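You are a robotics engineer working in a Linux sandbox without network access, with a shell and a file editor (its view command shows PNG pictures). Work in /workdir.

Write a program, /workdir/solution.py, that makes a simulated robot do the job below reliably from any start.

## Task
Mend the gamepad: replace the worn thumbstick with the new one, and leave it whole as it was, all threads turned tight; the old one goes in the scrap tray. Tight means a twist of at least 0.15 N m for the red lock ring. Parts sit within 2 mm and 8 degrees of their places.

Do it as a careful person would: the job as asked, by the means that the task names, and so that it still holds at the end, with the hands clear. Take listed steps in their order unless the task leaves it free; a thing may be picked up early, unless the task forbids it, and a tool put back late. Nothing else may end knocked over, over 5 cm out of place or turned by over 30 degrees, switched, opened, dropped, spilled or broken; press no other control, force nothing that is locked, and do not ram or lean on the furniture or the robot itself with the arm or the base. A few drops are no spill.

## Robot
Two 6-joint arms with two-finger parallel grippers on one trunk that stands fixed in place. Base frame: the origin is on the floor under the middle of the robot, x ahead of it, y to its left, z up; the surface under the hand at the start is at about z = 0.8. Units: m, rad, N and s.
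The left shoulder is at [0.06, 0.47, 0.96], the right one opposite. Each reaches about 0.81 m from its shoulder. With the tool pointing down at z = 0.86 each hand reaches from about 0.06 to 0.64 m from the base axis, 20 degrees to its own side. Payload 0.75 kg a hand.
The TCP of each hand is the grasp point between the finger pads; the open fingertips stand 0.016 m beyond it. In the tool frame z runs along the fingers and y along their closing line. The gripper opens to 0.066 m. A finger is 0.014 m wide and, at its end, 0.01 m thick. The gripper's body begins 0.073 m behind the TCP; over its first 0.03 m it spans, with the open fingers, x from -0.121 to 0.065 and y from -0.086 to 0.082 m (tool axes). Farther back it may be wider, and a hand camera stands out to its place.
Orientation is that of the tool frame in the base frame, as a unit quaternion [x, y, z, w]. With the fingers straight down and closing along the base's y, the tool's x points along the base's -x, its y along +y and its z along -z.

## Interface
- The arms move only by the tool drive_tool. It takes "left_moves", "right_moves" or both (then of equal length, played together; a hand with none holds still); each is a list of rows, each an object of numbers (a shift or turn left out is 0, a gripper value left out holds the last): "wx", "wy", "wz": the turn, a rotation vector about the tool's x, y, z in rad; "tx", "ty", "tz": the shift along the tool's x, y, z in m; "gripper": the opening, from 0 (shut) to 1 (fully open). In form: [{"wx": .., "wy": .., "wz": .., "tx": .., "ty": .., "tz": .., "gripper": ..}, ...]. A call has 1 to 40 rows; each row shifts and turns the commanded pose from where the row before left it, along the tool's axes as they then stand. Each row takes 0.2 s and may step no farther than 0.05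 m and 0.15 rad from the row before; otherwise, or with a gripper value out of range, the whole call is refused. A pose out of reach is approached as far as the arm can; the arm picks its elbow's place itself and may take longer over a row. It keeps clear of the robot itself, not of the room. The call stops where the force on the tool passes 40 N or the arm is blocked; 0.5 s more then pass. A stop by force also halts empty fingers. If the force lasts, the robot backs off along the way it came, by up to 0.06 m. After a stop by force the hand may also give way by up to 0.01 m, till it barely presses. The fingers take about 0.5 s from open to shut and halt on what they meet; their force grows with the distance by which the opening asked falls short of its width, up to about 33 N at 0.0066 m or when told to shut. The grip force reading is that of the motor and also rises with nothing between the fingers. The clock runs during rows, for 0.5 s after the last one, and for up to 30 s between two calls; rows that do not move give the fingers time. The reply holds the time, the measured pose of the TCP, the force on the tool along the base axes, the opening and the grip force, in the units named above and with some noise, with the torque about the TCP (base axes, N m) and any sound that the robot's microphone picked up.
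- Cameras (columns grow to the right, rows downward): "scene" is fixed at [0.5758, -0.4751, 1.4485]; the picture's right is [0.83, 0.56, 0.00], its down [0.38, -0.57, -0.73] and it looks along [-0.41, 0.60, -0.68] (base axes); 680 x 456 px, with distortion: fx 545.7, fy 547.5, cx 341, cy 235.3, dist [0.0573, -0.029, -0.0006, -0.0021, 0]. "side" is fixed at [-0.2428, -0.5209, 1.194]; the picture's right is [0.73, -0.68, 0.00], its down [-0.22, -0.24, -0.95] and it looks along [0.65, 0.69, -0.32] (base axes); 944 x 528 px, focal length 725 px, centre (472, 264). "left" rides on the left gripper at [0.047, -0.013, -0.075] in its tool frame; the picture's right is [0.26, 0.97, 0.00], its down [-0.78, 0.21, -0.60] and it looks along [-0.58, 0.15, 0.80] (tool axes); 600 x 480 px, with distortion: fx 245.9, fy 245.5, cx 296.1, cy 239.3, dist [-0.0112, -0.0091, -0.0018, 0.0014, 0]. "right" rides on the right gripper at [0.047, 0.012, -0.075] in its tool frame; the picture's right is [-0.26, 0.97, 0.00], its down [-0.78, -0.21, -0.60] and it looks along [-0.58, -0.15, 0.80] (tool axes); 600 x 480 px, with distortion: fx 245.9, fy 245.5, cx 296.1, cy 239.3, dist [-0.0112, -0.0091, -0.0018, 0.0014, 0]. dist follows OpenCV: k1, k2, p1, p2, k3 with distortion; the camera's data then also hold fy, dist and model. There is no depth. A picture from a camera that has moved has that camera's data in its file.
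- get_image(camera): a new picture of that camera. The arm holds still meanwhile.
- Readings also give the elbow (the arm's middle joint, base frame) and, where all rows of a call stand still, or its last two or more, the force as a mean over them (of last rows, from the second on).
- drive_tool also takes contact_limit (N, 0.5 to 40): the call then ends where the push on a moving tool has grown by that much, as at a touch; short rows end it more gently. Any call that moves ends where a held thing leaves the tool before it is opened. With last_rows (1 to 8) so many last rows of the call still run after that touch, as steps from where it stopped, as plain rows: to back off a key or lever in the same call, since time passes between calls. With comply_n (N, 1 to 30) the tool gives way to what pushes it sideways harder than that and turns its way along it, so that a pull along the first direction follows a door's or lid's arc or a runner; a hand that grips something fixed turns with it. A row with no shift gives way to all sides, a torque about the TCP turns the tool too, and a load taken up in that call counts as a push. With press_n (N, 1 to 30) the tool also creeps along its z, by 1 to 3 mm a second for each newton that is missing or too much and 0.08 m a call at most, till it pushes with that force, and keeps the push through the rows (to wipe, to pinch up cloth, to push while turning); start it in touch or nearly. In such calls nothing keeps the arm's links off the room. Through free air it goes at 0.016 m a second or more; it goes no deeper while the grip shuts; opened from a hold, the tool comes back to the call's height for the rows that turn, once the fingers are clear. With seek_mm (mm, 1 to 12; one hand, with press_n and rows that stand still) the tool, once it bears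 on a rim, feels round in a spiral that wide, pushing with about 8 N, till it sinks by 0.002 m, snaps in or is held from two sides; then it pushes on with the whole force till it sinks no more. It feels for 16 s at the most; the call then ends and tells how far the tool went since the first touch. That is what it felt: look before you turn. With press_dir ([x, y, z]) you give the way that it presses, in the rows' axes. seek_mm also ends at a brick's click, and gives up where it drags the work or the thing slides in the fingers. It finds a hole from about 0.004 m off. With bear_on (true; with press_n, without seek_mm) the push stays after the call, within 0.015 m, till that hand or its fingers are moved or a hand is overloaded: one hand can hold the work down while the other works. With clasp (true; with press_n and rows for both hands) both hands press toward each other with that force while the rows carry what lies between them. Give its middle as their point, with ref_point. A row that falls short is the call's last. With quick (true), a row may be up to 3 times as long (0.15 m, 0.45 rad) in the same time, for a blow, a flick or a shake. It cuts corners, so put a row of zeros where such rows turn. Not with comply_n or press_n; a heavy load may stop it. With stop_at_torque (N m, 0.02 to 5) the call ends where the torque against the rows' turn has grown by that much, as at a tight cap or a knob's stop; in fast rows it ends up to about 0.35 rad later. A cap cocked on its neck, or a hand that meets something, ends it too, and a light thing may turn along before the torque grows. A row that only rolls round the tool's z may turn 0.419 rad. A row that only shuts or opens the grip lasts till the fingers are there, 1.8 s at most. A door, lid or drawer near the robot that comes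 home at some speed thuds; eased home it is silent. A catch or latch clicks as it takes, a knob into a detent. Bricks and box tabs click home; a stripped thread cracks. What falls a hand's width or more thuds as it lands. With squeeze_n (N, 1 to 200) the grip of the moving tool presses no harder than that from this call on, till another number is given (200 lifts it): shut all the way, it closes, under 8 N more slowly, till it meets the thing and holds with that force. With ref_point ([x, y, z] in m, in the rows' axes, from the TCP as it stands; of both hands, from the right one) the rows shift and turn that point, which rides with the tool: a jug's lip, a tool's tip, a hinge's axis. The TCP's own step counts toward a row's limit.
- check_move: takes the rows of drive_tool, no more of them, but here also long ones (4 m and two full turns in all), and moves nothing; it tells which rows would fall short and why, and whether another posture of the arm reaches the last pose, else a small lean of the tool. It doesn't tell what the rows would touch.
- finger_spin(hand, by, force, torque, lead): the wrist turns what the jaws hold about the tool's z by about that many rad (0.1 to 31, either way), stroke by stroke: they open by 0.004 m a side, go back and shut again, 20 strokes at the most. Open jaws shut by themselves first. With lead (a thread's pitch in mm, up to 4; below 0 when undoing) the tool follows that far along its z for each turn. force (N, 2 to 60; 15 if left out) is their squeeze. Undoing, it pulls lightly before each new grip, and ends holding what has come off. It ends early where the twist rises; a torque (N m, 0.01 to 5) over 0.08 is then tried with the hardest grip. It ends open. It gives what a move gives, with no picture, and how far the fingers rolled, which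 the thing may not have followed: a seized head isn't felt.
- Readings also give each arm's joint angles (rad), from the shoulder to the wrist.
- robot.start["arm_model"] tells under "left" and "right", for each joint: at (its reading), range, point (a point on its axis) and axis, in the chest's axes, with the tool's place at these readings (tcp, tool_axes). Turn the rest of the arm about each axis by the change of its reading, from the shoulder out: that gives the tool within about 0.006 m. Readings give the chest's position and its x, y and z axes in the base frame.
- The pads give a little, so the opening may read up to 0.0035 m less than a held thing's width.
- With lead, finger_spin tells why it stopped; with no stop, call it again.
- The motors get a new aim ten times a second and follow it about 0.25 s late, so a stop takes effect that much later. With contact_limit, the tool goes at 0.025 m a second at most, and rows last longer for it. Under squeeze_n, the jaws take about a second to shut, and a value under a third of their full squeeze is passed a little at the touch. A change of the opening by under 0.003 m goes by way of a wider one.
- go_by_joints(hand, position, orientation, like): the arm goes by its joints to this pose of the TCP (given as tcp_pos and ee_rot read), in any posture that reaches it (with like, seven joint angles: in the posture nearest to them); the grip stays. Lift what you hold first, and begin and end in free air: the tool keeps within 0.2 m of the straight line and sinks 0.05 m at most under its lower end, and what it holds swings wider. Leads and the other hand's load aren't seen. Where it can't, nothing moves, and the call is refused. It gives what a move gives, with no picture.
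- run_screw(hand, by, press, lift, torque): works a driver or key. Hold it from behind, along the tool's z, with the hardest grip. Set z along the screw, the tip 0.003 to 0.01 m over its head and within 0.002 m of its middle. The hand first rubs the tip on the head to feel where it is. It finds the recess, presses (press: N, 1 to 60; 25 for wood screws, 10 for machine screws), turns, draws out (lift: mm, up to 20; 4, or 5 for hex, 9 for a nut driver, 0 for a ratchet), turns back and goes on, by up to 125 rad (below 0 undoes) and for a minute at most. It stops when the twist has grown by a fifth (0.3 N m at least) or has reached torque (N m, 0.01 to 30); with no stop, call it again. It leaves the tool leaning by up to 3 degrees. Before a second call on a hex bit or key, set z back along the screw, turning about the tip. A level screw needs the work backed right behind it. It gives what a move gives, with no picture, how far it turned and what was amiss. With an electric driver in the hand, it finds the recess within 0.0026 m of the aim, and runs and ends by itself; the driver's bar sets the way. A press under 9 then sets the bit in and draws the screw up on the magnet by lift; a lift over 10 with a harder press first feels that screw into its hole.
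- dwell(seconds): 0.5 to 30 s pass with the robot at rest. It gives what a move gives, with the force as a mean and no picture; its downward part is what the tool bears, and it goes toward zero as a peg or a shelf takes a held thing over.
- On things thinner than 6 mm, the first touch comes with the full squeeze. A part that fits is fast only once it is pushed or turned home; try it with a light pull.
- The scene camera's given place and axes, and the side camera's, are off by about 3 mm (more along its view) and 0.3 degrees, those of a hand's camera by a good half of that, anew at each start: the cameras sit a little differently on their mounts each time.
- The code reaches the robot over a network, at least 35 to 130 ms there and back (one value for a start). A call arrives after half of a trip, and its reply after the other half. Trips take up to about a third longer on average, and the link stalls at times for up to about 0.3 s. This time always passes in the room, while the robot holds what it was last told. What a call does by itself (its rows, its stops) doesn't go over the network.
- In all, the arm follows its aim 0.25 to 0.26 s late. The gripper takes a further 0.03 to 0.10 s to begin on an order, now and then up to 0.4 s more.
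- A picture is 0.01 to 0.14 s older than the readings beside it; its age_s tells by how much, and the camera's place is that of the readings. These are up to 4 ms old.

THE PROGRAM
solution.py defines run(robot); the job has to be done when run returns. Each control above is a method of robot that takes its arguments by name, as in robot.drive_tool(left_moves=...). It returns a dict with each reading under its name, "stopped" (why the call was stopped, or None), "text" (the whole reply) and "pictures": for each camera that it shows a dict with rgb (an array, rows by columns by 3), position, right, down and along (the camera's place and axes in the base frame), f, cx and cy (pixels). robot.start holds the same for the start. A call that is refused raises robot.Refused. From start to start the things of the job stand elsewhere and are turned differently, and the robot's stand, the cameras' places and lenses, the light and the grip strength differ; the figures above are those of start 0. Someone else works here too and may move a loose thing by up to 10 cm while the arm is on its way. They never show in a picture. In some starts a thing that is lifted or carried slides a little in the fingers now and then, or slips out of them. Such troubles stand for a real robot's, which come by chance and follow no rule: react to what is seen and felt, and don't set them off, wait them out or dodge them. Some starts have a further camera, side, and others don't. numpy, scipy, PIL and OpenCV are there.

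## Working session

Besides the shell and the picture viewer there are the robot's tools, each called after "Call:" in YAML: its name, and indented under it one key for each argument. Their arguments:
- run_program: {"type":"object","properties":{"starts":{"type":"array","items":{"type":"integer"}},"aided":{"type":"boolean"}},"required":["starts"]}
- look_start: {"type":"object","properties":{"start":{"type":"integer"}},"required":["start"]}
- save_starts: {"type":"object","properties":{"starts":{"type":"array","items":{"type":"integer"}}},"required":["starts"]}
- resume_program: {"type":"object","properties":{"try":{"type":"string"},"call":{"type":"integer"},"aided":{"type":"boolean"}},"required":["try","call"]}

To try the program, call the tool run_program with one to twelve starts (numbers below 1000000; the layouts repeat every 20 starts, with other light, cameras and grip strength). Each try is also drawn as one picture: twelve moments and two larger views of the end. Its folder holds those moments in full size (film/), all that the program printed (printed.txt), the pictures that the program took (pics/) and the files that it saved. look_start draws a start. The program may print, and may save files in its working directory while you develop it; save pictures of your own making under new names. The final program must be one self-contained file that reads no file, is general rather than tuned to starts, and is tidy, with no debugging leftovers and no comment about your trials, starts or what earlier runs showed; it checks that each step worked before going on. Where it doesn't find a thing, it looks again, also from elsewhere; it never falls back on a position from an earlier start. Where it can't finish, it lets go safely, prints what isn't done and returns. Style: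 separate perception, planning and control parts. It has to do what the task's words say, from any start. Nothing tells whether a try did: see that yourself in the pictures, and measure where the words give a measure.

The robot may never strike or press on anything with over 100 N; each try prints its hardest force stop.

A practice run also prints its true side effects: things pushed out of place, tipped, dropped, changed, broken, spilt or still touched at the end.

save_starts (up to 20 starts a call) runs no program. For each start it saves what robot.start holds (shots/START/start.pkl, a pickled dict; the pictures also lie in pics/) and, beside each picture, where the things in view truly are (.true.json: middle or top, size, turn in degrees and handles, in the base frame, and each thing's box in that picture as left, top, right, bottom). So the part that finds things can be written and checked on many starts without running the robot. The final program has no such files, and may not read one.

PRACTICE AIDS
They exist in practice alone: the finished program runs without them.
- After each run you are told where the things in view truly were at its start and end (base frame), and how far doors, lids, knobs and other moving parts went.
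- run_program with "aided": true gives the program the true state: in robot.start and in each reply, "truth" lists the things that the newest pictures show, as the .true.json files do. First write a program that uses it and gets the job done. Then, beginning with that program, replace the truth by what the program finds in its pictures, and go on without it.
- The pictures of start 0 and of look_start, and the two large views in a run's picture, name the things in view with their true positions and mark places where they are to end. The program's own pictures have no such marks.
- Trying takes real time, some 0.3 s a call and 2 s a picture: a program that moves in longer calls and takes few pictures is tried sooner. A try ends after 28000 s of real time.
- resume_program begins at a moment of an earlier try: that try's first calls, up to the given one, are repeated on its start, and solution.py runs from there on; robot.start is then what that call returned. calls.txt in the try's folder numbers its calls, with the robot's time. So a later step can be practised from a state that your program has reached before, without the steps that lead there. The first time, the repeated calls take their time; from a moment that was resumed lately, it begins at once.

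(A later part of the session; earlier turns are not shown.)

```bash
cd /workdir; cat src/e_control.py src/f_bench.py
```

```text
# ======================================================================================
# Control
# ======================================================================================

JOINT_STIFFNESS = 1e3 * np.array([43, 265, 227, 10.4, 37, 10.4])    # N mm / rad
LEADS = 1e-3 * np.array([[-2.5, -21, -6, -2, -6, -4], [3.5, 6, 11, 3, 2, 1]])   # of the aim over a joint moving either way
FINE_JOINTS = np.array([1, 1, 0.1, 0.3, 1, 0])       # their shares in small moves; the elbow is too jerky
ROLL = np.eye(6)[5]
SQUEEZE = 30.0
BLADES = {side: finger_solids(side) for side in (1, -1)}
OTHER_HAND = shut_hand_solids()


def as_rows(poses):
    """Rows for drive_tool that lead through the poses, each short enough to be accepted."""
    rows = []
    for here, there in zip(poses, poses[1:]):
        step = untwist(inv(here) @ there)
        count = int(max(norm(step[:3]) / 48, norm(step[3:]) / 0.147)) + 1
        for k in range(count):
            part = untwist(inv(twist(step * k / count)) @ twist(step * (k + 1) / count))
            rows.append(dict(zip(("tx", "ty", "tz", "wx", "wy", "wz"), map(float, part * np.repeat([1e-3, 1], 3)))))
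    return rows


def camera_pose(picture):
    return from_axes(picture["position"], [picture["right"], picture["down"], picture["along"]])


class Stopped(Trouble):
    """The robot ended a move early."""


class Arm:
    """Moves one arm in the world frame, making up for its soft and sticky joints."""

    def __init__(self, rig, side):
        start = rig.robot.start
        self.rig, self.side, self.linkage = rig, side, Linkage(start, side)
        self.outward = 1 if side == "left" else -1          # the arm's own side, along y
        self.read(start)
        self.command, self.leads = self.q, LEADS.copy()
        self.thing, self.held = None, np.eye(4)             # what the hand carries, and its pose in the hand
        self.gains = 1.0                                    # its camera's white balance
        self.given_mount = inv(self.linkage.read_pose(self.q)) @ camera_pose(start["pictures"][side])
        self.mount = self.fit_mount(start["pictures"][side])

    # ---- readings and pictures

    def read(self, reply):
        pose = frame(1e3 * np.array(reply[self.side + "_tcp_pos"]), Rotation.from_quat(reply[self.side + "_ee_rot"]).as_matrix())
        self.q = self.linkage.read_joints(pose, np.array(reply[self.side + "_joint angles"])[JOINTS])
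        self.opening = 1e3 * reply[self.side + "_opening"]

    @property
    def pose(self):
        return self.linkage.pose(self.q)

    def fingers(self):
        return [(solids, frame((0, side * self.opening / 2, 0))) for side, solids in BLADES.items()]

    def fit_mount(self, picture):
        """The camera's true place on the hand, found from the outlines of the fingers."""
        blades = [solid.shifted(pose[:3, 3]) for solids, pose in self.fingers() for solid in solids]
        found = fit([View(picture, self.given_mount)], blades, np.eye(4), (2, 2, 2, 0.003, 0.003, 0.003),
                    pivot=self.given_mount, reach=12)
        return inv(found.pose) @ self.given_mount

    def photograph(self):
        picture = self.rig.robot.get_image(camera=self.side)["pictures"][self.side]
        self.q = self.linkage.read_joints(camera_pose(picture) @ inv(self.given_mount), self.q, 0.01)
        view = View(picture, self.pose @ self.mount, self.gains)
        other = self.rig.other(self)
        view.add_fingers([(solids, inv(self.mount) @ pose) for solids, pose in self.fingers()]
                         + [(OTHER_HAND, inv(view.pose) @ other.pose)] * (other.opening < 5))
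        trace("view", view, self)
        return view

    # ---- motion

    def play(self, rows, **options):
        """Plays rows; returns why they were stopped, if they were."""
        stopped = self.rig.drive(self, rows, **options)
        if stopped and "commanded pose is now" in stopped:
            self.command = self.q
        return stopped

    def follow(self, path, force=None, **options):
        """Leads the joints along a path, running ahead of them by what their friction takes.

        In free air the aim comes to rest at the end. With a force (N, upward) it keeps pushing.
        """
        path = np.array(path)
        if force:
            path += np.linspace(0, 1, len(path) + 1)[1:, None] ** 2 * force * self.linkage.jacobian(path[-1])[2] / JOINT_STIFFNESS
        middle, half = self.leads.mean(0), np.ptp(self.leads, axis=0) / 2
        commands, way = [self.command], np.zeros(6)
        for q, step in zip(path, np.diff(path, axis=0, prepend=[self.q])):
            way = np.clip(way + step / 2e-3, -1, 1)
            commands.append(q + middle + half * way)
        if force is None:
            commands += [commands[-1], path[-1] + middle]
        self.command = commands[-1]
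        self.goal = path[-1]
        rows = as_rows(self.linkage.read_pose(np.array(commands)))
        for first in range(0, len(rows), 40):
            stopped = self.play(rows[first:first + 40], **options)
            trace("move", self, force, stopped)
            if stopped:
                raise Stopped(stopped)
        if force is None:
            self.leads += 0.4 * np.clip(path[-1] - self.q, -4e-3, 4e-3) * np.array([way < -0.6, way > 0.6])
            self.leads = np.clip(np.sort(self.leads, 0), LEADS - 0.015, LEADS + 0.015)

    def line(self, pose, force=None, pace=12.0):
        """Moves straight to a pose, by pace mm a row."""
        here = self.pose
        step = untwist(inv(here) @ pose)
        count = int(max(norm(step[:3]) / pace, norm(step[3:]) / 0.12)) + 1
        path = self.linkage.solve(np.array([here @ twist(step * (k + 1) / count) for k in range(count)]))
        self.follow(np.unwrap(np.vstack([self.q, path]), axis=0)[1:], force)

    @property
    def tip(self):
        """The point that is aimed with: the foot of what the hand carries, or else its fingertips."""
        return self.held[:3, 3] if self.thing else FINGERTIP

    def miss(self, pose):
        """The way from the tip to where a pose of the tool puts it."""
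        return place(pose, self.tip) - place(self.pose, self.tip)

    def nudge(self, shift, spin=0.0, force=None):
        """Shifts the tip by a few millimetres, at the cost of a slight tilt, and turns the wrist."""
        links = self.linkage.true_links(self.q)
        slopes = np.cross(self.linkage.axes(links), place(links[6], self.tip) - links[:6, :3, 3])
        shares, step = slopes * FINE_JOINTS[:, None], spin * self.linkage.sense * ROLL
        step = step + shares @ np.linalg.solve(slopes.T @ shares + 500 * np.eye(3), shift - step @ slopes)
        self.follow([self.q + step], force)

    def settle(self, pose, within=0.6, pace=12.0):
        """Moves straight to a pose in free air and corrects until the tool is there; height counts less."""
        for _ in range(7):
            miss, (*tilt, spin) = self.miss(pose), untwist(inv(self.pose) @ pose)[3:]
            miss[2] *= abs(miss[2]) > within + 0.6
            if norm(miss) > 4.5 or norm(tilt) > 0.03 or abs(spin) > 0.1:
                self.line(pose, pace=pace)
            elif norm(miss) > within or abs(spin) > within / 40:
                self.nudge(miss, spin)
            else:
                break

    def steer(self, pose):
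        """Feels its way straight up or down to a pose in short steps; tells whether it got there."""
        way, stalls = np.sign(self.miss(pose)[2]), 0
        while way * self.miss(pose)[2] > 0.8 and stalls < 4:
            miss = self.miss(pose)
            self.nudge(np.clip(miss, -2.5, 2.5), force=way * stalls)
            stalls = stalls + 1 if way * (miss[2] - self.miss(pose)[2]) < 0.6 else 0
        self.follow([self.q], force=0)
        return stalls < 4

    def press(self, pose, force):
        """Comes down on something at a pose and raises the push step by step; ends early at a sound."""
        self.settle(raised(pose, 5))
        self.rig.heard = ""
        self.steer(raised(pose, -1))
        for push in np.r_[np.arange(4, force, 4), force, force]:
            if not self.rig.heard:
                self.line(raised(pose, -self.miss(pose)[2]), force=-push)

    def roll(self, angle, force=None, **options):
        """Turns the wrist alone; a positive angle is clockwise, seen from the wrist."""
        share = np.linspace(0, 1, int(abs(angle) / 0.14) + 2)[1:, None]
        self.follow(self.q + share * angle * self.linkage.sense * ROLL, force, **options)

    def wring(self, wanted):
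        """Turns on in small steps until the wrist lags by what a twist (N m) takes; returns the twist."""
        aim, sense = self.q, self.linkage.sense * ROLL
        for _ in range(12):
            aim = aim + 0.04 * sense
            self.follow([self.q + ((aim - self.q) @ sense) * sense], force=0)
            felt = (aim - self.q) @ sense * JOINT_STIFFNESS[5] / 1e3
            trace("note", "twist", felt)
            if felt > wanted:
                break
        self.follow([self.q])
        return felt

    def set_opening(self, width):
        if width == 0 or abs(width - self.opening) > 1.5:
            self.play([{"gripper": float(np.clip(width / FULL_OPENING, 0, 1))}, {"tz": 0.0}], squeeze_n=SQUEEZE)
            trace("move", self, 0, "")

    def grip(self, width):
        self.set_opening(0)
        if abs(self.opening - width + 1) > 4:
            raise Trouble(f"the fingers shut to {self.opening:.0f} mm instead of {width:.0f}")

    def release(self, room=SPARE):
        self.thing = None
        self.set_opening(self.opening + room)

    # ---- clearance and travel

    def gaps(self, q, opening, load=np.zeros((0, 3)), alone=False):
        """How near postures come to anything on the table or to the other arm, and to the table itself.

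        The farther a point of the hand is from the fingertips, the more room it is allowed. If the
        arm is to work alone, the other one counts as parked.
        """
        hand = hand_points(opening)
        points = self.linkage.surface(q, np.vstack([load, hand]))
        allowance = np.full(points.shape[-2], 10.0)
        allowance[:len(load) + len(hand)] = np.r_[np.zeros(len(load)), np.clip((FINGERTIP[2] - hand[:, 2]) / 6, 0, 10)]
        other = self.rig.other(self)
        taken = other.linkage.surface(other.linkage.solve(other.resting) if alone else other.q, hand_points(other.opening))
        apart = cKDTree(taken).query(points, distance_upper_bound=45)[0]
        return (np.minimum(self.rig.room.distance(points), apart - 4) - allowance).min(-1), (points[..., 2] - allowance).min(-1)

    def clearance(self, q):
        """The room left on a way with the load; the table counts as if low things stood all over it."""
        load = place(self.held, self.thing.points) if self.thing else np.zeros((0, 3))
        gap, height = self.gaps(q, self.opening, load)
        return min(gap.min(), height.min() - 30)

    def effort(self, poses):
        """Costs of poses for their lean and the arm's posture; infinite where they can't be reached from above."""
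        return np.maximum(self.linkage.strain(poses), self.linkage.strain(raised(poses, 45))) + 0.6 * lean_of(poses) ** 2

    def tightness(self, q, opening, least, alone):
        """Costs of postures for a lack of room; infinite where there is less than the least."""
        gap, height = self.gaps(q, opening, alone=alone)
        return np.where((gap > least) & (height > 0), np.maximum(0, least + 10 - gap) / 8, np.inf)

    def cheapest(self, options, costs, opening, least=0.0, alone=False):
        """The cost and the number of the best option, each a row of poses that must be reachable and clear."""
        q = self.linkage.solve(options)
        ways = abs(np.diff(q, axis=1, prepend=np.tile(self.q, (len(q), 1, 1)))).max(-1)
        costs = costs + (self.effort(options) + 0.05 * ways).sum(1)
        order, best = np.argsort(costs), (np.inf, None)
        for chunk in np.array_split(order, len(order) // 50 + 1):
            if not len(chunk) or costs[chunk[0]] >= best[0]:
                break
            totals = costs[chunk] + self.tightness(q[chunk], opening, least, alone).sum(1)
            best = min(best, (totals.min(), chunk[totals.argmin()]), key=lambda item: item[0])
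        return best

    def choose(self, poses, costs, opening, least=0.0):
        number = self.cheapest(poses[:, None], costs, opening, least)[1]
        if number is None:
            raise Trouble(f"the {self.side} arm has no clear way to the place")
        return number

    def above(self, pose, least=30):
        """The lowest pose straight over a given one from which the arm can travel."""
        for height in np.arange(least, least + 61, 6.0):
            if self.clearance(self.linkage.solve(raised(pose, height))) > 14:
                break
        return raised(pose, height)

    def rise(self):
        self.line(self.above(self.pose, 0))

    def travel(self, pose):
        """Goes to a pose through free air by the joints, in an arc as high as it needs to be."""
        goal, routes = self.linkage.solve(pose), []
        count = int(max(abs(goal - self.q).max() / 0.125, norm(pose[:3, 3] - self.pose[:3, 3]) / (20 if self.thing else 35))) + 2
        share = np.linspace(0, 1, count + 1)[1:, None]
        wanted = min(20, self.clearance(self.q), self.clearance(goal)) - 3
        for arc in (0, 0.03, 0.06, 0.1, 0.2, 0.35, 0.5):
            even = share if arc == 0 else (1 - np.cos(np.pi * share)) / 2
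            path = self.q + even * (goal - self.q) - arc * np.sin(np.pi * share) * np.eye(6)[1]
            routes.append((self.clearance(path), path))
            if routes[-1][0] >= wanted:
                break
        self.follow(max(routes, key=lambda route: route[0])[1])

    @property
    def resting(self):
        return self.linkage.base @ frame(self.linkage.root[:3, 3] * (1, 0.85, 1) + (180, 0, 90)) @ DOWN

    def park(self):
        if norm(self.miss(self.resting)) > 60:
            self.travel(self.resting)


class Rig:
    """Both arms, the room they work in, and what the microphone has picked up."""

    def __init__(self, robot):
        self.robot, self.room, self.heard = robot, Room(), ""
        self.left, self.right = self.arms = Arm(self, "left"), Arm(self, "right")

    def other(self, arm):
        return self.right if arm is self.left else self.left

    def holder(self, thing):
        return next((arm for arm in self.arms if arm.thing is thing), None)

    def drive(self, arm, rows, **options):
        """Plays rows with one arm; returns why they were stopped, if they were."""
        reply = self.robot.drive_tool(**{arm.side + "_moves": rows}, **options)
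        for each in self.arms:
            each.read(reply)
        self.heard += str(reply.get("heard") or "")
        return reply["stopped"]
# ======================================================================================
# Keeping track of the table
# ======================================================================================

TABLE_HEIGHT = 800.0
# From where each hand surveys the table: a point, the camera's bearing and elevation, the distance.
STATIONS = {
    "left": [((0, 80, 0), 90, 70, 230), ((0, 40, 0), 180, 70, 270), ((30, 40, 0), 0, 75, 270), ((10, -30, 0), -90, 70, 190)],
    "right": [((0, -40, 0), -120, 60, 190), ((0, -150, 0), 180, 70, 270), ((0, -170, 0), -90, 75, 240), ((0, -130, 0), 0, 75, 270)]}


class Bench:
    """What is known of the things on the table, and the looking that keeps it true."""

    def __init__(self, rig):
        self.rig = rig
        self.cover, self.ring, self.worn, self.new = make_parts()
        self.pad, self.tray, self.block, self.card = make_furniture(self.cover)
        self.fixture = fixture_solids(), np.eye(4)
        self.mounted, self.loose = [self.worn, self.ring, self.cover], [self.card, self.tray, self.block, self.new]

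    def bodies(self, without=None):
        return [self.fixture] + [thing.body for thing in [self.pad] + self.loose if thing is not without and not thing.lost]

    def furnish(self, without=None):
        """Brings the room up to date. The gamepad goes in a little low, since fingers work right over it."""
        bodies = [thing.body for thing in self.loose if not (thing.lost or thing is without or self.rig.holder(thing))]
        self.rig.room.furnish([self.fixture, (self.pad.solids, raised(self.pad.pose, -4)), *bodies])

    def mount(self, part):
        """From now on a part counts as a piece of the gamepad."""
        self.loose.remove(part)
        self.mounted.append(part)
        self.assemble()

    def unmount(self, part):
        if part in self.mounted:
            self.mounted.remove(part)
            self.loose.append(part)
            part.pose, part.lost = self.pad.pose @ part.seat, False
            self.assemble()

    def assemble(self):
        self.pad.solids = shell_solids() + inner_solids() + [solid for part in self.mounted for solid in part.seated_solids()]

    def offset(self, part):
        """A part's distance from the axis of its seat, its height over the seat and its tilt."""
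        local = inv(self.pad.pose @ part.seat) @ part.pose
        shift = place(local, part.middle) - part.middle
        return norm(shift[:2]), shift[2], slant(local)

    def rests_at_seat(self, part):
        if part.seat is None or part.lost or self.rig.holder(part):
            return False
        aside, height, tilt = self.offset(part)
        return aside < 5 and height < 10 and tilt < 15 * DEG

    # ---- the first look round

    def locate_pad(self):
        """Finds the gamepad in a picture of the start and lays the world frame under it."""
        pictures, pad = self.rig.robot.start["pictures"], self.pad
        for name in ("scene", "side", "left", "right"):
            if name in pictures:
                view = View(pictures[name], camera_pose(pictures[name]))
                pose = search([view], pad, np.array([400, 60, TABLE_HEIGHT]), pad.cue.stances, pad.cue.span)[1]
                found = fit([view], pad.solids, pose, (10, 10, 3, 0.01, 0.01, 0.2))
                if found.quality > 0.5:
                    base = inv(frame(found.pose[:3, 3]) @ turn(Z, heading(found.pose)))
                    for arm in self.rig.arms:
                        arm.linkage.base = base
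                    view.pose, pad.lost = base @ view.pose, False
                    return view
        raise Trouble("the gamepad was not found")

    def calibrate(self, arm):
        """Looks at the gamepad from the arm's stations to learn where the arm truly is; returns the views."""
        pad, shots, sightings = self.pad, [], []
        for station in STATIONS[arm.side]:
            view, pose = self.look(arm, *station), np.eye(4)
            if len(sightings) < 2:
                pose = search([view], pad, np.zeros(3), turn(Z, np.array([-0.12, 0, 0.12])), (48, 48, 0))[1]
            found = settle_fit([view], pad.solids, pose, (15, 15, 15, 0.1, 0.1, 0.1), reach=10)
            shots.append((view, arm.q))
            if found.quality > CLEAR_FIT:
                sightings.append((arm.q, inv(found.pose) @ arm.pose))
                arm.linkage.calibrate(sightings)
                trace("note", arm.side, "pad", found.quality, untwist(found.pose) * np.repeat([1, 1e3], 3))
        if len(sightings) < 2:
            raise Trouble(f"the {arm.side} hand did not see the gamepad")
        for view, q in shots:
            view.pose = arm.linkage.pose(q) @ arm.mount
            view.balance()
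        arm.gains = np.median([view.gains * np.ones(3) for view, q in shots], 0)
        return [view for view, q in shots]

    def survey(self):
        first = self.locate_pad()
        first.balance()
        views = [first] + self.calibrate(self.rig.right) + self.calibrate(self.rig.left)
        self.assemble()
        for thing in 2 * self.loose:
            if thing.lost:
                self.discover(views, thing, np.zeros(3), 330)
        room = self.rig.room
        room.chart(bare_table(views, room.floor), self.bodies(), room.TALL if self.card.lost else room.SHORT)
        self.furnish()

    # ---- keeping track

    def look(self, arm, point, bearing, elevation, distance):
        """A picture of a point from about the given direction."""
        self.rig.other(arm).park()
        extra = np.repeat([0, 30, 60, 100], len(tool_poses(point)))
        poses = np.tile(tool_poses(point), (4, 1, 1)) @ frame(-(distance + extra)[:, None] * UP)
        toward = place(poses, arm.mount[:3, 3]) - point
        wish = place(turn(Z, bearing * DEG) @ turn(Y, -elevation * DEG), (1, 0, 0))
        off = np.arccos(np.clip(toward @ wish / norm(toward, axis=1), -1, 1))
        arm.travel(poses[arm.choose(poses, 2 * off + extra / 60, arm.opening, 10)])
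        return arm.photograph()

    def discover(self, views, thing, centre, reach):
        pose = find(views, thing, centre, reach, self.bodies(thing))
        if pose is not None:
            thing.pose, thing.lost = pose, False
        return pose is not None

    def seek(self, thing):
        """Looks for a lost thing about its last place, then all over the table."""
        centre = thing.pose[:3, 3] * (1, 1, 0)
        arm = self.rig.left if place(inv(self.rig.left.linkage.base), centre)[1] > -20 else self.rig.right
        views = [self.look(arm, centre, bearing, 65, 140) for bearing in (90, 180, -90)]
        if not self.discover(views, thing, centre, 140):
            views += [self.look(arm, point, bearing + 45, elevation, distance - 40)
                      for arm in self.rig.arms for point, bearing, elevation, distance in STATIONS[arm.side]]
            if not self.discover(views, thing, np.zeros(3), 330):
                raise Trouble(f"the {thing.name} was not found")
        self.furnish()

    def sight(self, arm, *things):
        """Takes a picture and finds in it anew what the hand holds and the given things."""
        view = arm.photograph()
        if arm.thing:
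            arm.thing.pose = arm.pose @ arm.held
            pose = refit(view, arm.thing, (3, 1, 3, 0.03, 0.12, 0.06), arm.pose @ frame(FINGERTIP), self.bodies(arm.thing))
            if pose is None:
                raise Trouble(f"the {arm.thing.name} is not seen between the fingers")
            arm.thing.pose, arm.held = pose, inv(arm.pose) @ pose
        for thing in things:
            spread = (3, 3, 2, 0.02, 0.02, 0.06) if thing in (self.pad, self.tray) else (3, 3, 2, 0.04, 0.04, 0.15)
            pose = refit(view, thing, spread, frame(place(thing.pose, thing.middle)), self.bodies(thing))
            if pose is None:
                thing.lost = thing is not self.pad
                raise Trouble(f"the {thing.name} is not where it was")
            riders = [part for part in self.loose if thing is self.pad and self.rests_at_seat(part)]
            for part in riders:
                part.pose = pose @ inv(thing.pose) @ part.pose
            thing.pose = pose
        return view
```

```bash
cd /workdir; cat src/g_skills.py src/h_job.py
```

```text
# ======================================================================================
# Skills: what the hands can do, guided by their cameras
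# ======================================================================================

# How a thing is brought down: the heights over its place at which it is lined up, how closely,
# the height it is steered to, and the one under which it has arrived.
Descent = namedtuple("Descent", "stops within aim arrived")
ONTO_TABLE = Descent((10,), 2.0, -7.0, 7.0)
WRIST_RANGE = 2.75
TURN = 2 * np.pi
TIGHT = 0.27              # N m, with a margin over what is asked


class Skills:
    def __init__(self, bench):
        self.bench, self.rig, self.pad, self.ring = bench, bench.rig, bench.pad, bench.ring
        self.grips = {bench.cover: upright_grips([np.pi / 2, -np.pi / 2], 2 * COVER_RADIUS, 4.5),
                      bench.ring: upright_grips(circle(12), 2 * RING_RADIUS, 3.0),
                      bench.worn: stick_grips(True), bench.new: stick_grips(False)}

    @property
    def worker(self):
        """The arm that stands nearest to the thumbstick's well."""
        return min(self.rig.arms, key=lambda arm: norm(place(arm.linkage.base, arm.linkage.root[:3, 3])[:2] - WELL))

    # ---- picking up

    def plan(self, thing, places, costs, surcharges):
        """The arm and the number of the grip that best suit both where a thing is and the places it may go to.

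        surcharges holds the arms that may be used, each with a further cost for its grips.
        """
        grips, offers = self.grips[thing], []
        self.bench.furnish(thing)
        takes, puts = thing.pose @ grips.poses, raised(places, 3)[:, None] @ grips.poses
        options = np.stack([np.broadcast_to(takes, puts.shape), puts], 2).reshape(-1, 2, 4, 4)
        for arm, surcharge in surcharges.items():
            totals = grips.costs + surcharge + (costs * np.ones(len(places)))[:, None]
            offers.append((*arm.cheapest(options, totals.ravel(), grips.width + SPARE, -2, alone=True), arm))
        cost, number, arm = min(offers, key=lambda offer: offer[0])
        self.bench.furnish()
        if number is None:
            raise Trouble(f"no hand can take hold of the {thing.name}")
        trace("note", "plan", thing.name, arm.side, cost, options[number, 0], options[number, 1])
        return arm, number % len(grips.poses)

    def take_hold(self, arm, thing, grip):
        """Brings the open fingers down about a thing, looking twice on the way, and shuts them."""
        watched = self.pad if self.bench.rests_at_seat(thing) else thing
        arm.set_opening(FULL_OPENING if watched is thing else self.grips[thing].width + SPARE)
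        arm.travel(arm.above(thing.pose @ grip, 35))
        self.bench.sight(arm, watched)
        arm.settle(raised(thing.pose @ grip, 22), 1.5)
        self.bench.sight(arm, watched)
        self.close_on(arm, thing, thing.pose @ grip, SPARE)

    def close_on(self, arm, thing, pose, spare):
        width = self.grips[thing].width
        arm.set_opening(width + spare)
        arm.settle(raised(pose, 12), 1.0)
        if not arm.steer(pose) and arm.miss(pose)[2] < -2:
            raise Trouble(f"something is in the way of the fingers at the {thing.name}")
        arm.settle(pose, 0.8, 2)
        arm.grip(width)
        arm.thing, arm.held = thing, inv(arm.pose) @ thing.pose
        arm.held[Y, 3] -= place(arm.held, place(inv(thing.pose) @ pose, FINGERTIP))[Y]
        trace("truth", thing.name)

    def fetch(self, thing, places, costs, arms=None):
        """The arm that holds a thing, after picking it up if need be."""
        arm = self.rig.holder(thing)
        if arm is None:
            arm, number = self.plan(thing, places, costs, dict.fromkeys(arms or self.rig.arms, 0.0))
            self.rig.other(arm).park()
            self.take_hold(arm, thing, self.grips[thing].poses[number])
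            self.bench.furnish()
            arm.line(raised(arm.pose, 20), pace=3)
            arm.rise()
        return arm

    def draw_out(self, arm, clear):
        """Lifts the held part off its seat, and on until it is so high; tells whether it came free."""
        part, start, pad_at_rest = arm.thing, arm.pose, self.pad.pose
        part.pose = arm.pose @ arm.held
        lifted_pose = raised(start, np.clip(7.5 - self.bench.offset(part)[1], 2, 7))
        for pull in (1, 10):
            arm.line(lifted_pose, force=pull, pace=2)
            self.bench.sight(arm, self.pad)
            height, lifted = self.bench.offset(part)[1], (self.pad.pose - pad_at_rest)[2, 3]
            trace("note", "drawn", height, "pad lifted", lifted)
            trace("truth", part.name)
            if height > 5.5 and lifted < 2:
                break
            if lifted > 2 or pull == 10:
                arm.line(start, force=0, pace=2)
                self.pad.pose = pad_at_rest
                return False

        def over_seat(level):
            return frame(place(self.pad.pose @ part.seat, level * UP), part.pose[:3, :3]) @ inv(arm.held)

        arm.settle(over_seat(height), 0.7, 2)
        for _ in range(3):
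            if arm.steer(over_seat(clear)):
                break
            self.bench.sight(arm, self.pad)
            arm.settle(over_seat(self.bench.offset(part)[1] - 1), 0.5, 2)
        self.bench.sight(arm, self.pad)
        trace("note", "drawn", self.bench.offset(part)[1], "pad lifted", (self.pad.pose - pad_at_rest)[2, 3])
        if (self.pad.pose - pad_at_rest)[2, 3] > 3:
            arm.line(start, force=0, pace=2)
            self.pad.pose = pad_at_rest
            return False
        self.bench.furnish()
        return True

    def help_for(self, puller, part, stances):
        """For each grip on a part, the costs of the stances in which the other hand could hold the gamepad down."""
        helper, grips, poses = self.rig.other(puller), self.grips[part], self.pad.pose @ stances
        costs = helper.effort(poses) / 2
        within = np.isfinite(costs)
        costs[within] += helper.tightness(helper.linkage.solve(poses[within]), 0, -4, alone=True)
        table = np.full((len(grips.poses), len(poses)), np.inf)
        for row, take in zip(table, part.pose @ grips.poses):
            if np.isfinite(puller.effort(take)) and within.any():
                row[within] = costs[within] + crowding(take, grips.width + SPARE, poses[within])
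        return table

    def hold_down(self, arm, stance):
        """Leans on the gamepad's shell with the shut fingers."""
        trace("note", "hold", arm.side, stance)
        arm.set_opening(FULL_OPENING)
        arm.travel(arm.above(self.pad.pose @ stance))
        self.bench.sight(arm, self.pad)
        arm.set_opening(0)
        arm.press(self.pad.pose @ stance, 12)

    def pull_off(self, part, hold_points, places, costs, clear):
        """One hand holds the gamepad down while the other pulls a part out of it."""
        self.bench.furnish()
        stances = holding_stances(hold_points)
        helps = {arm: self.help_for(arm, part, stances) for arm in self.rig.arms}
        puller, number = self.plan(part, places, costs, {arm: table.min(1) for arm, table in helps.items()})
        helper = self.rig.other(puller)
        puller.park()
        self.hold_down(helper, stances[helps[puller][number].argmin()])
        self.take_hold(puller, part, self.grips[part].poses[number])
        if not self.draw_out(puller, clear):
            self.let_go(puller)
            raise Trouble(f"the {part.name} did not come free")
        helper.line(raised(backed(helper.pose, 12), 8), pace=4)
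        helper.line(raised(backed(helper.pose, 50), 10))
        helper.park()
        puller.rise()

    # ---- putting down

    def put(self, arm, base, places, costs, descent):
        """Brings the held thing down at the best of some places, given on a base or else on the table."""
        thing, watched = arm.thing, [base] if base else []

        def goal(local, height):
            return raised((base.pose if base else np.eye(4)) @ local, height) @ inv(arm.held)

        self.bench.sight(arm)
        self.bench.furnish()
        local = places[arm.choose(goal(places, descent.arrived), costs, arm.opening + SPARE, -2)]
        arm.travel(arm.above(goal(local, 0), descent.stops[0] + 10))
        self.bench.sight(arm, *watched)
        height = np.inf
        for _ in range(5):
            for stop, below in zip(descent.stops, descent.stops[1:] + (descent.aim,)):
                if stop < height + 7:
                    for _ in range(4):
                        arm.settle(goal(local, stop), descent.within, pace=6)
                        self.bench.sight(arm, *watched)
                        if norm(arm.miss(goal(local, stop))[:2]) < 1.3 * descent.within:
                            break
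                    trace("truth", thing.name)
                    if not arm.steer(goal(local, below)):
                        break
            self.bench.sight(arm, *watched)
            height = -arm.miss(goal(local, 0))[2]
            trace("note", "put", thing.name, "height", height, arm.miss(goal(local, 0)))
            trace("truth", thing.name)
            if height < descent.arrived:
                return
        raise Trouble(f"the {thing.name} stuck {height:.0f} mm over its place")

    def let_go(self, arm, spare=SPARE, lift=22):
        if arm.thing:
            arm.thing.pose = arm.pose @ arm.held
        arm.release(spare)
        arm.line(raised(arm.pose, lift), pace=6)

    def table_places(self, thing):
        self.bench.furnish(thing)
        places, costs = self.rig.room.free_places(thing)
        best = np.argsort(costs)[:1500]
        return places[best], costs[best]

    def set_aside(self, thing):
        """Lays a thing on a free part of the table."""
        places, costs = self.table_places(thing)
        arm = self.fetch(thing, places, costs)
        self.put(arm, None, places, costs, ONTO_TABLE)
        self.let_go(arm)
        self.bench.sight(arm, thing)
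        self.bench.furnish()
        trace("truth", thing.name)
        arm.rise()

    def inspect(self, arm, part):
        """Looks at a part in the gamepad; returns its distance from the seat's axis, its height and its tilt."""
        self.bench.sight(arm, self.pad, part)
        trace("note", "offset", *self.bench.offset(part))
        trace("truth", part.name)
        return self.bench.offset(part)

    def push_home(self, part, point, force):
        """Presses a part into its seat with the shut fingers; tells whether it clicked."""
        arm = self.worker
        self.rig.other(arm).park()
        stances = turn(Z, heading(self.pad.pose) + np.array([1, -1]) * np.pi / 2) @ DOWN @ frame(-FINGERTIP)
        stance = stances[arm.choose(frame(place(part.pose, point) + 25 * UP) @ stances, 0.0, 0)]
        arm.set_opening(FULL_OPENING)
        arm.travel(arm.above(frame(place(part.pose, point)) @ stance, 20))
        self.inspect(arm, part)
        arm.set_opening(0)
        arm.press(frame(place(part.pose, point)) @ stance, force)
        clicked = bool(self.rig.heard)
        part.pose = raised(part.pose, place(arm.pose, FINGERTIP)[2] - place(part.pose, point)[2])
        trace("note", "pressed", *self.bench.offset(part))
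        arm.line(raised(arm.pose, 20))
        arm.set_opening(FULL_OPENING)
        self.inspect(arm, part)
        arm.rise()
        return clicked

    # ---- turning the ring

    def ring_grip(self, arm, wrist):
        """The tool's pose on the seated ring, with the wrist at an angle."""
        pose = raised(self.pad.pose @ self.ring.seat, max(self.bench.offset(self.ring)[1], 0)) @ self.grips[self.ring].poses[0]
        return pose @ turn(Z, wrist - arm.linkage.sense * arm.linkage.solve(pose)[5])

    def stroke(self, arm, most=np.inf):
        """The wrist angles, not over so far apart, between which the ring is turned.

        At both the fingers can open without coming near the trackball.
        """
        angles = np.linspace(-WRIST_RANGE, WRIST_RANGE, 56)
        angles = angles[abs(self.ring_grip(arm, angles)[:, :3, Y] @ self.pad.pose[:3, Y]) < np.cos(40 * DEG)]
        return max(product(angles, angles), key=lambda pair: (pair[1] - pair[0] <= most) * (pair[1] - pair[0]))

    def grip_ring(self, arm, wrist):
        if norm(arm.miss(self.ring_grip(arm, wrist))) < 30:
            arm.roll(wrist - arm.linkage.sense * arm.q[5])
        else:
            self.rig.other(arm).park()
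            arm.set_opening(FULL_OPENING)
            arm.travel(arm.above(self.ring_grip(arm, wrist)))
            self.bench.sight(arm, self.pad, self.ring)
        arm.settle(raised(self.ring_grip(arm, wrist), 15), 1.5)
        self.inspect(arm, self.ring)
        self.close_on(arm, self.ring, self.ring_grip(arm, wrist), 7)

    def turn_ring(self, arm, wrist, pull, **options):
        """Turns the gripped ring till the wrist is at an angle, with a light pull (N) along the thread."""
        arm.roll(wrist - arm.linkage.sense * arm.q[5], force=pull, **options)
        trace("truth", self.ring.name)

    def unscrew(self, arm, turns):
        """Undoes the ring by about so many turns, then tries after each stroke whether it lifts off."""
        for _ in range(8):
            low, high = self.stroke(arm, (turns + 0.1) * TURN if turns > 0.1 else np.inf)
            self.grip_ring(arm, high)
            self.turn_ring(arm, low, 2.0 if turns <= 0.1 else 0.0)
            if turns <= 0.1 and self.draw_out(arm, 23):
                return arm.rise()
            turns -= (high - low) / TURN
            self.let_go(arm, 8, 15)
        raise Trouble("the lock ring does not come off")

    def screw_on(self, arm):
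        """Turns the ring clockwise until it takes the twist that makes it tight."""
        for _ in range(8):
            low, high = self.stroke(arm)
            if not arm.thing:
                self.grip_ring(arm, low)
            felt = 0.0
            try:
                self.turn_ring(arm, high, -3.0, stop_at_torque=0.12)
            except Stopped as reason:
                if "torque" not in str(reason):
                    raise
                felt = arm.wring(TIGHT)
            self.let_go(arm, 8, 15)
            if felt > TIGHT:
                return
        raise Trouble("the lock ring does not catch its thread")
# ======================================================================================
# The job
# ======================================================================================

TURNS_ON_THREAD = 1.7     # the ring can be undone this far and still sits fast on its thread
STICK_DESCENT = Descent((15.0,), 0.5, 3.5, 8.5)
RING_DESCENT = Descent((21.0, 7.5), 0.5, 1.0, 5.0)
COVER_DESCENT = Descent((19.0, 11.0), 0.5, 0.0, 5.0)
INTO_TRAY = Descent((12.0,), 2.5, -3.0, 8.0)


class Job:
    def __init__(self, robot):
        self.rig = Rig(robot)
        self.bench = bench = Bench(self.rig)
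        self.hands = Skills(bench)
        self.pad, self.cover, self.ring, self.worn, self.new = bench.pad, bench.cover, bench.ring, bench.worn, bench.new

    def lies_aside(self, thing):
        return not self.rig.holder(thing) and place(thing.pose, thing.points)[:, 2].min() < 8

    def set_in(self, part, spins, costs, descent, arms=None):
        """Brings a part down on its seat; returns the arm, which still holds it."""
        places = part.seat @ turn(Z, spins)
        arm = self.hands.fetch(part, raised(self.pad.pose @ places, descent.arrived - 3), costs, arms)
        self.hands.put(arm, self.pad, places, costs, descent)
        return arm

    # ---- the steps of the repair card

    def remove_cover(self):
        self.bench.unmount(self.cover)
        if self.bench.rests_at_seat(self.cover):
            self.hands.pull_off(self.cover, HANDLES, *self.hands.table_places(self.cover), 20)
        if not self.lies_aside(self.cover):
            self.hands.set_aside(self.cover)

    def remove_ring(self):
        turns = TURNS_ON_THREAD if self.ring in self.bench.mounted else 0
        self.bench.unmount(self.ring)
        if self.bench.rests_at_seat(self.ring):
            self.hands.unscrew(self.hands.worker, turns)
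        if not self.lies_aside(self.ring):
            self.hands.set_aside(self.ring)

    def scrap_stick(self):
        worn, tray = self.worn, self.bench.tray
        places, costs = tray_places(worn)
        self.bench.unmount(worn)
        if self.bench.rests_at_seat(worn):
            self.hands.pull_off(worn, WAIST + HANDLES[:1], tray.pose @ places, costs, 22)
        arm = self.hands.fetch(worn, tray.pose @ places, costs)
        self.hands.put(arm, tray, places, costs, INTO_TRAY)
        self.hands.let_go(arm, lift=45)
        arm.set_opening(FULL_OPENING)
        self.bench.sight(arm, tray)
        self.bench.loose.remove(worn)
        arm.rise()

    def plug_stick(self):
        new, spins, costs = self.new, circle(4), np.zeros(4)
        if self.bench.rests_at_seat(new):
            costs[abs(wrapped(spins - heading(inv(self.pad.pose) @ new.pose), np.pi)) < np.pi / 4] = np.inf
        arm = self.set_in(new, spins, costs, STICK_DESCENT)
        self.hands.let_go(arm, lift=30)
        self.hands.inspect(arm, new)
        arm.rise()
        self.hands.push_home(new, STICK_HEIGHT * UP, 16)
        if self.bench.offset(new)[1] > 2:
            raise Trouble("the new thumbstick did not go in")
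        self.bench.mount(new)

    def screw_ring(self):
        ring, arm = self.ring, self.hands.worker
        if not self.bench.rests_at_seat(ring):
            spins = circle(24)
            self.hands.fetch(ring, raised(self.pad.pose @ ring.seat @ turn(Z, spins), 2), 0.0, [arm])
            wrists = arm.linkage.sense * arm.linkage.solve(self.pad.pose @ ring.seat @ turn(Z, spins) @ inv(arm.held))[:, 5]
            self.set_in(ring, spins, abs(wrists + WRIST_RANGE), RING_DESCENT)
        self.hands.screw_on(arm)
        self.hands.inspect(arm, ring)
        arm.rise()
        self.bench.mount(ring)

    def close_cover(self):
        cover = self.cover
        if not self.bench.rests_at_seat(cover):
            arm = self.set_in(cover, circle(2), np.array([0, 5]), COVER_DESCENT)
            self.hands.let_go(arm)
            self.hands.inspect(arm, cover)
            arm.rise()
        self.hands.push_home(cover, np.array([0, 2, COVER_HEIGHT]), 24)
        self.bench.mount(cover)

    # ---- the whole

    def recover(self):
        """After trouble: frees the hands that carry nothing, lifts them, and finds what is lost."""
        for arm in self.rig.arms:
            thing = arm.thing
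            if thing and arm.opening < self.hands.grips[thing].width - 6:
                thing.pose, thing.lost, arm.thing = arm.pose @ arm.held, True, None
            if not arm.thing and arm.opening > 5:
                arm.release()
            arm.rise()
        for thing in (self.bench.tray, self.cover, self.ring, self.worn, self.new):
            if thing.lost and thing in self.bench.loose:
                self.bench.seek(thing)

    def attempt(self, step, tries=6):
        for number in range(tries):
            try:
                if number:
                    self.recover()
                return step()
            except Trouble as trouble:
                print(f"{step.__name__.replace('_', ' ')}: {trouble}")
                trace("note", "TROUBLE", trouble)
        raise Trouble("too many tries")

    def run(self):
        self.bench.survey()
        for step in (self.remove_cover, self.remove_ring, self.scrap_stick, self.plug_stick, self.screw_ring, self.close_cover):
            trace("stage", step.__name__)
            self.attempt(step, 2)
        trace("stage", "end")
        for arm in self.rig.arms:
            arm.park()


def run(robot):
    job = Job(robot)
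    trace("job", job)
    job.run()
```

```bash
cd /workdir; cat src/c_perception.py
```

```text
# ======================================================================================
# Perception
# ======================================================================================

Edges = namedtuple("Edges", "points pixels normals steps weights")
Fit = namedtuple("Fit", "pose quality count")
CLEAR_FIT = 0.45          # the share of an outline that must be found for a fit to count


class View:
    """An undistorted picture and its camera's pose. Bodies are (solids, pose) pairs."""

    def __init__(self, picture, pose, gains=1.0):
        self.focal = np.array([picture["f"], picture.get("fy", picture["f"])], float)
        self.centre = np.array([picture["cx"], picture["cy"]], float)
        self.size = np.array(picture["rgb"].shape[1::-1])
        lens = np.diag(np.r_[self.focal, 1])
        lens[:2, 2] = self.centre
        maps = cv2.initUndistortRectifyMap(lens, np.array(picture.get("dist", np.zeros(5)), float), None, lens,
                                           tuple(map(int, self.size)), cv2.CV_32FC1)
        self.rgb = cv2.remap(np.ascontiguousarray(picture["rgb"]), *maps, cv2.INTER_CUBIC, borderMode=cv2.BORDER_REPLICATE)
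        source = np.dstack(maps)
        self.valid = ((source > 2) & (source < self.size - 3)).all(-1).astype(np.uint8)
        self.clear = self.valid.copy()
        self.pose, self.fingers = pose, []
        self.develop(gains)

    def develop(self, gains):
        self.gains, self.image = gains, tone(self.rgb * np.float32(gains))
        self.soft = cv2.GaussianBlur(self.image, (0, 0), 1.5)

    def balance(self):
        """Evens out exposure and colour cast, so that the table about the gamepad gets the colour WOOD."""
        points = lattice(np.arange(-110, 200, 4), np.arange(-280, 300, 4), [0]).reshape(-1, 3)
        colours = self.sample(self.rgb, self.pixels(points[self.shows(points)]))
        tones = tone(colours)
        woody = colours[(tones[:, 0] > 90) & (tones[:, 2] > 10) & (abs(tones[:, 1] - 0.4 * tones[:, 2]) < 0.8 * tones[:, 2])]
        if len(woody) > 150:
            self.develop(np.array(WOOD) / np.median(woody, 0))

    def add_fingers(self, bodies):
        """Takes note of the fingers, given in the camera's frame, that hide part of the picture."""
        self.fingers = bodies
        self.clear = self.valid & ~self.silhouette([(solids, self.pose @ pose) for solids, pose in bodies], 3)

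    def project(self, local):
        return local[..., :2] / np.maximum(local[..., 2:], 1.0) * self.focal + self.centre

    def pixels(self, points):
        return self.project(place(inv(self.pose), points))

    def rays(self, pixels):
        return np.concatenate([(pixels - self.centre) / self.focal, np.ones(pixels.shape[:-1] + (1,))], -1)

    @staticmethod
    def sample(layer, pixels):
        """A layer's values at any array of pixels; zero outside the picture."""
        flat = np.clip(pixels, -9999, 9999).astype(np.float32).reshape(-1, 2)
        rows = np.pad(flat, ((0, -len(flat) % 1024), (0, 0))).reshape(-1, 1024, 2)
        values = cv2.remap(layer, rows, None, cv2.INTER_LINEAR).reshape((-1,) + layer.shape[2:])
        return values[:len(flat)].reshape(pixels.shape[:-1] + layer.shape[2:])

    def shows(self, points):
        return self.sample(self.clear, self.pixels(points)) > 0

    def silhouette(self, bodies, margin=0):
        mask = np.zeros_like(self.valid)
        for solids, pose in bodies:
            for solid in solids:
                local = place(inv(self.pose) @ pose, solid.points)
                if (local[:, 2] > 5).sum() > 2:
                    hull = cv2.convexHull(self.project(local[local[:, 2] > 5]).round().astype(np.int32))
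                    cv2.fillConvexPoly(mask, hull, 1)
        return cv2.dilate(mask, np.ones((2 * margin + 1,) * 2, np.uint8))

    def cast(self, bodies, pixels, ground, fingers=()):
        """For each pixel the depth, the colour and the running number of the nearest solid."""
        rays = self.rays(pixels)
        depth, label = np.full(len(rays), np.inf), np.full(len(rays), -1)
        colour = np.tile(tone(ground), (len(rays), 1))
        local = [(solids, inv(self.pose) @ pose) for solids, pose in bodies] + list(fingers)
        for number, (solid, pose) in enumerate((solid, pose) for solids, pose in local for solid in solids):
            corners = self.project(place(pose, solid.points))
            near = np.flatnonzero(((pixels >= corners.min(0)) & (pixels <= corners.max(0))).all(1))
            if len(near):
                met = solid.depth(-pose[:3, 3] @ pose[:3, :3], rays[near] @ pose[:3, :3])
                front = met < depth[near]
                depth[near[front]], label[near[front]], colour[near[front]] = met[front], number, solid.colour
        return depth, colour, label


def outline(view, solids, pose, others, ground):
    """Points on the visible outlines of the solids, with the step in colour expected across each."""
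    seen_as, found = inv(view.pose) @ pose, []
    for number, solid in enumerate(solids):
        for loop, outward in solid.loops if solid.weight else ():
            local = place(seen_as, loop)
            if local[:, 2].min() < 5:
                continue
            corners = view.project(local)
            start = cv2.convexHull(corners.astype(np.float32), returnPoints=False)[:, 0]
            end = np.roll(start, -1)
            sides = corners[end] - corners[start]
            run = np.r_[0, np.cumsum(norm(sides, axis=1) + 1e-9)]
            count = int(np.clip(run[-1] / 3, 8, 1000))
            side, share = np.divmod(np.interp((np.arange(count) + 0.5) * run[-1] / count, run, np.arange(len(run))), 1)
            side = side.astype(int)
            first, last = start[side], end[side]
            share = share * local[first, 2] / (share * local[first, 2] + (1 - share) * local[last, 2])
            points = loop[first] + share[:, None] * (loop[last] - loop[first])
            normals = outward * sides[side, ::-1] * (1, -1) / np.diff(run)[side, None]
            found.append(np.c_[points, normals, np.full(count, number), np.full(count, solid.weight)])
    found = np.vstack(found) if found else np.zeros((0, 7))
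    local = place(seen_as, found[:, :3])
    pixels, normals, count = view.project(local), found[:, 3:5], len(found)
    if not count:
        return Edges(*np.zeros((5, 0, 3)))
    depth, colour, label = view.cast([(solids, pose), *others],
                                     np.vstack([pixels - 0.7 * normals, pixels + 1.5 * normals]), ground, view.fingers)
    steps = colour[count:] - colour[:count]
    keep = (label[:count] == found[:, 5]) & (depth[count:] > local[:, 2] - 3) & (norm(np.nan_to_num(steps), axis=1) > 40)
    keep &= view.sample(view.valid, pixels) > 0
    return Edges(found[keep, :3], pixels[keep], normals[keep], steps[keep], found[keep, 6])


def match(view, edges, reach):
    """Where the picture has each expected edge, within reach pixels, and how clear it is there."""
    offsets = np.arange(-reach - 1, reach + 1.01, 0.5)
    across = edges.pixels[:, None] + offsets[:, None] * edges.normals[:, None]
    along = 0.7 * edges.normals[:, None, ::-1] * (1, -1)
    contrast = norm(edges.steps, axis=1, keepdims=True)
    colours = (view.sample(view.image, across + along) + view.sample(view.image, across - along)) / 2
    profile = (colours * edges.steps[:, None]).sum(-1) / contrast ** 2
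    slope = (profile[:, 3:] + profile[:, 2:-1] - profile[:, 1:-2] - profile[:, :-3]) / 2
    before, here, after, at = slope[:, :-2], slope[:, 1:-1], slope[:, 2:], offsets[2:-3] + 0.25
    score = (np.minimum(here, 0.5) * np.exp(-0.5 * (at / reach) ** 2) + 0.01 * here) * (here >= np.maximum(before, after))
    best = np.arange(len(score)), score.argmax(1)
    bend = np.minimum(before[best] - 2 * here[best] + after[best], -1e-6)
    offset = at[best[1]] + 0.5 * np.clip(0.5 * (before[best] - after[best]) / bend, -0.5, 0.5)
    clarity = np.clip((here[best] - 0.05) / 0.1, 0, 1) * (score[best] > 0)
    return edges.pixels + offset[:, None] * edges.normals, clarity


def fit(views, solids, pose, spread, others=(), pivot=None, reach=6, ground=WOOD):
    """Moves a thing until its outlines lie on the edges in the views.

    spread holds how far it is likely to shift along and to turn about the axes of pivot. The
    result is the pose as the last view sees it; the other cameras may be off by a millimetre.
    """
    pivot = pose if pivot is None else pivot
    stiffness = 1 / np.r_[spread, np.ones(3 * len(views) - 3), np.full(3, 1e-3)] ** 2
    state = np.zeros(len(stiffness))

    def moved(number):
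        return frame(state[6 + 3 * number:9 + 3 * number]) @ pivot @ twist(state) @ inv(pivot) @ pose

    for width in (reach, (reach + 2) / 2, (reach + 6) / 4, 2, 2):
        found = [(n, view, outline(view, solids, moved(n), others, ground)) for n, view in enumerate(views)]
        found = [(n, view, edges, *match(view, edges, width)) for n, view, edges in found if len(edges.points) > 5]
        if not found:
            return Fit(pose, 0.0, 0)
        for round_ in range(5):
            hessian, pull, hits = np.diag(stiffness), -stiffness * state, []
            for n, view, edges, targets, clarity in found:
                local = place(inv(view.pose) @ moved(n), edges.points)
                miss = ((targets - view.project(local)) * edges.normals).sum(1)
                gain = edges.normals * view.focal / local[:, 2:]
                gain = np.c_[gain, -(gain * local[:, :2]).sum(1) / local[:, 2]] @ view.pose[:3, :3].T
                lever = place(frame(-state[:3]) @ twist(state) @ inv(pivot) @ pose, edges.points)
                slopes = np.zeros((len(miss), len(state)))
                slopes[:, :3], slopes[:, 6 + 3 * n:9 + 3 * n] = gain @ pivot[:3, :3], gain
                slopes[:, 3:6] = np.cross(lever, slopes[:, :3])
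                weights = clarity * edges.weights / (1 + (miss / max(0.5, 0.6 * width / (1 + round_))) ** 2)
                hessian += (slopes.T * weights) @ slopes
                pull += (slopes.T * weights) @ miss
                hits.append(clarity * (abs(miss) < 1))
            state += np.linalg.solve(hessian, pull)
    hits = np.concatenate(hits)
    return Fit(moved(len(views) - 1), hits.mean(), len(hits))


def settle_fit(views, solids, pose, spread, others=(), pivot=None, reach=8, ground=WOOD):
    """A rough fit followed by a close one."""
    rough = fit(views, solids, pose, spread, others, pivot, reach, ground)
    return fit(views, solids, rough.pose, spread, others, pivot, 3, ground)


def likeness(image, colour):
    """How much each pixel looks like a colour, from 0 to 1; strong colours may be paler or deeper."""
    wanted = tone(colour)
    strength = norm(wanted[1:])
    if strength < 20:
        return np.exp(-0.5 * (((image[..., 0] - wanted[0]) / 70) ** 2 + (norm(image[..., 1:], axis=-1) / 35) ** 2))
    along = image[..., 1:] @ wanted[1:] / strength
    aside = image[..., 1:] @ (wanted[2], -wanted[1]) / strength
    return np.clip(along / strength / 0.4 - 0.7, 0, 1) * np.exp(-0.5 * (np.arctan2(aside, along) / 0.3) ** 2)


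def spots(views, cue, grid):
    """The places in an x, y, z grid where the views agree on a patch of a cue's colour, the best first."""
    total, seen = np.zeros(grid.shape[:3]), np.zeros(grid.shape[:3])
    for view in views:
        pixels = view.pixels(grid)
        total += view.sample(np.float32(likeness(view.soft, cue.colour) * view.clear), pixels)
        seen += view.sample(view.clear, pixels)
    size = cue.radius / norm(grid[1, 0, 0] - grid[0, 0, 0])
    mean = total / (seen + 0.5)
    score = ndimage.gaussian_filter(mean, (size / 2, size / 2, 0)) - ndimage.gaussian_filter(mean, (size * 1.5, size * 1.5, 0))
    peaks = (score == ndimage.maximum_filter(score, (int(2 * size), int(2 * size), 99))) & (score > 0.03)
    return grid[peaks][np.argsort(-score[peaks])]


def resemblance(view, solids, pose, shifts, others, ground):
    """The correlation between the picture and the thing, for each shift of its pose."""
    corners = view.pixels(place(pose, np.vstack([solid.points for solid in solids])))
    low, high = corners.min(0), corners.max(0)
    pixels = (low + (high - low) * lattice(*[np.linspace(-0.1, 1.1, 16)] * 2)).reshape(-1, 2)
    depth, colour, label = view.cast([(solids, pose), *others], pixels, ground)
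    own = (label >= 0) & (label < len(solids))
    if own.sum() < 20:
        return np.zeros(len(shifts))
    apart, nearest = ndimage.distance_transform_edt(~own.reshape(16, 16), return_indices=True)
    keep = (apart.ravel() <= 2) & np.isfinite(colour[:, 0])
    points = place(view.pose, view.rays(pixels) * depth.reshape(16, 16)[tuple(nearest)].reshape(-1, 1))
    pixels = view.pixels(points[keep] + shifts[:, None])
    weight = view.sample(view.clear, pixels)[..., None].astype(np.float32)
    telling = np.sqrt(colour[keep].std(0) + 1)
    pair = [(layer - (layer * weight).sum(1, keepdims=True) / (weight.sum(1, keepdims=True) + 1e-6)) * weight * telling
            for layer in (view.sample(view.soft, pixels), colour[keep][None])]
    scale = np.sqrt((pair[0] ** 2).sum((1, 2)) * (pair[1] ** 2).sum((1, 2))) + 1e-6
    return (pair[0] * pair[1]).sum((1, 2)) / scale * np.minimum(1, weight.mean((1, 2)) / 0.7)


def search(views, thing, spot, stances, span, others=(), ground=WOOD):
    """The score and the pose of the thing's best match within span of a spot, first coarsely, then finely."""
    step, origin = min(9.0, span[0] / 2, thing.cue.radius / 2.5), frame(-thing.cue.mark)
    for finer in (1.0, 0.5, 0.5):
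        shifts = lattice(*[step * np.arange(-(reach // step), reach // step + 1) for reach in span]).reshape(-1, 3)
        found = []
        for stance in stances:
            pose = frame(spot) @ stance @ origin
            scores = np.mean([resemblance(view, thing.solids, pose, shifts, others, ground) for view in views], 0)
            scores -= place(pose, thing.points)[:, 2].min() + shifts[:, 2] < min(0, spot[2]) - 5
            found.append((scores.max(), spot + shifts[scores.argmax()], stance))
        score, spot, stance = max(found, key=lambda item: item[0])
        stances = turn(Z, np.arange(-12, 13, 4) * DEG) @ stance if len(thing.cue.stances) > 1 else [stance]
        span, step = np.minimum(span, 3.01 * finer * step), finer * step
    return score, frame(spot) @ stance @ origin


def best_views(views, point, radius, count):
    """Up to count views that show most of a ball about a point, the sharpest last."""
    around = point + radius * lattice(*[(-1, 0, 1)] * 3).reshape(-1, 3)
    return sorted((view for view in views if view.shows(around).mean() > 0.75),
                  key=lambda view: view.focal[0] / norm(view.pose[:3, 3] - point))[-count:]


def find(views, thing, centre, reach, others=(), ground=WOOD):
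    """Looks for a thing within reach of a point of the table; returns its pose, or None."""
    cue = thing.cue
    wide = reach + 3 * cue.radius
    grid = lattice(*[np.arange(c - wide, c + wide, cue.radius / 4) for c in centre[:2]], cue.levels)
    spread = (4, 4, 3, 0.15, 0.15, 0.3) if len(cue.levels) > 1 else (6, 6, 0.3, 0.002, 0.002, 0.3)
    best, least = None, 1.1
    for spot in [spot for spot in spots(views, cue, grid) if abs(spot[:2] - centre[:2]).max() < reach + cue.radius][:5]:
        showing = best_views(views, spot, cue.radius, 4)
        if showing and least < 1.25:
            score, pose = search(showing, thing, spot, cue.stances, cue.span, others, ground)
            found = settle_fit(showing, thing.solids, pose, spread, others, frame(place(pose, thing.middle)), 4 + cue.radius / 5, ground)
            trace("note", "find", thing.name, score, found.quality, found.pose)
            if score + found.quality > least and found.quality > 0.4:
                best, least = found.pose, score + found.quality
    return best


def refit(view, thing, spread, pivot, others, ground=WOOD):
    """Follows a thing that is still about where it was; it may have tipped about the pivot's y."""
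    found = settle_fit([view], thing.solids, thing.pose, spread, others, pivot, ground=ground)
    if found.quality < CLEAR_FIT + 0.1:
        tipped = pivot @ turn(Y, spread[4] * np.arange(-4, 5)) @ inv(pivot) @ thing.pose
        pose = search([view], thing, place(thing.pose, thing.cue.mark), frame(rotation=tipped[:, :3, :3]), (9, 9, 6), others, ground)[1]
        found = max(found, settle_fit([view], thing.solids, pose, spread, others, pivot, ground=ground), key=lambda one: one.quality)
    trace("note", "  fit", thing.name, found.quality, found.count, found.pose, untwist(inv(thing.pose) @ found.pose) * np.repeat([1, 57.3], 3))
    return found.pose if found.quality > CLEAR_FIT and found.count > 25 else None


def bare_table(views, floor):
    """Which points of the table some view shows as bare wood."""
    bare = np.zeros(floor.shape[:2], bool)
    for view in views:
        wood = np.uint8((norm(view.soft[..., 1:] - tone(WOOD)[1:], axis=-1) < 13) & (view.soft[..., 0] > 110))
        bare |= view.sample(cv2.morphologyEx(wood, cv2.MORPH_OPEN, np.ones((5, 5), np.uint8)) * view.clear, view.pixels(floor)) > 0
    return bare
```

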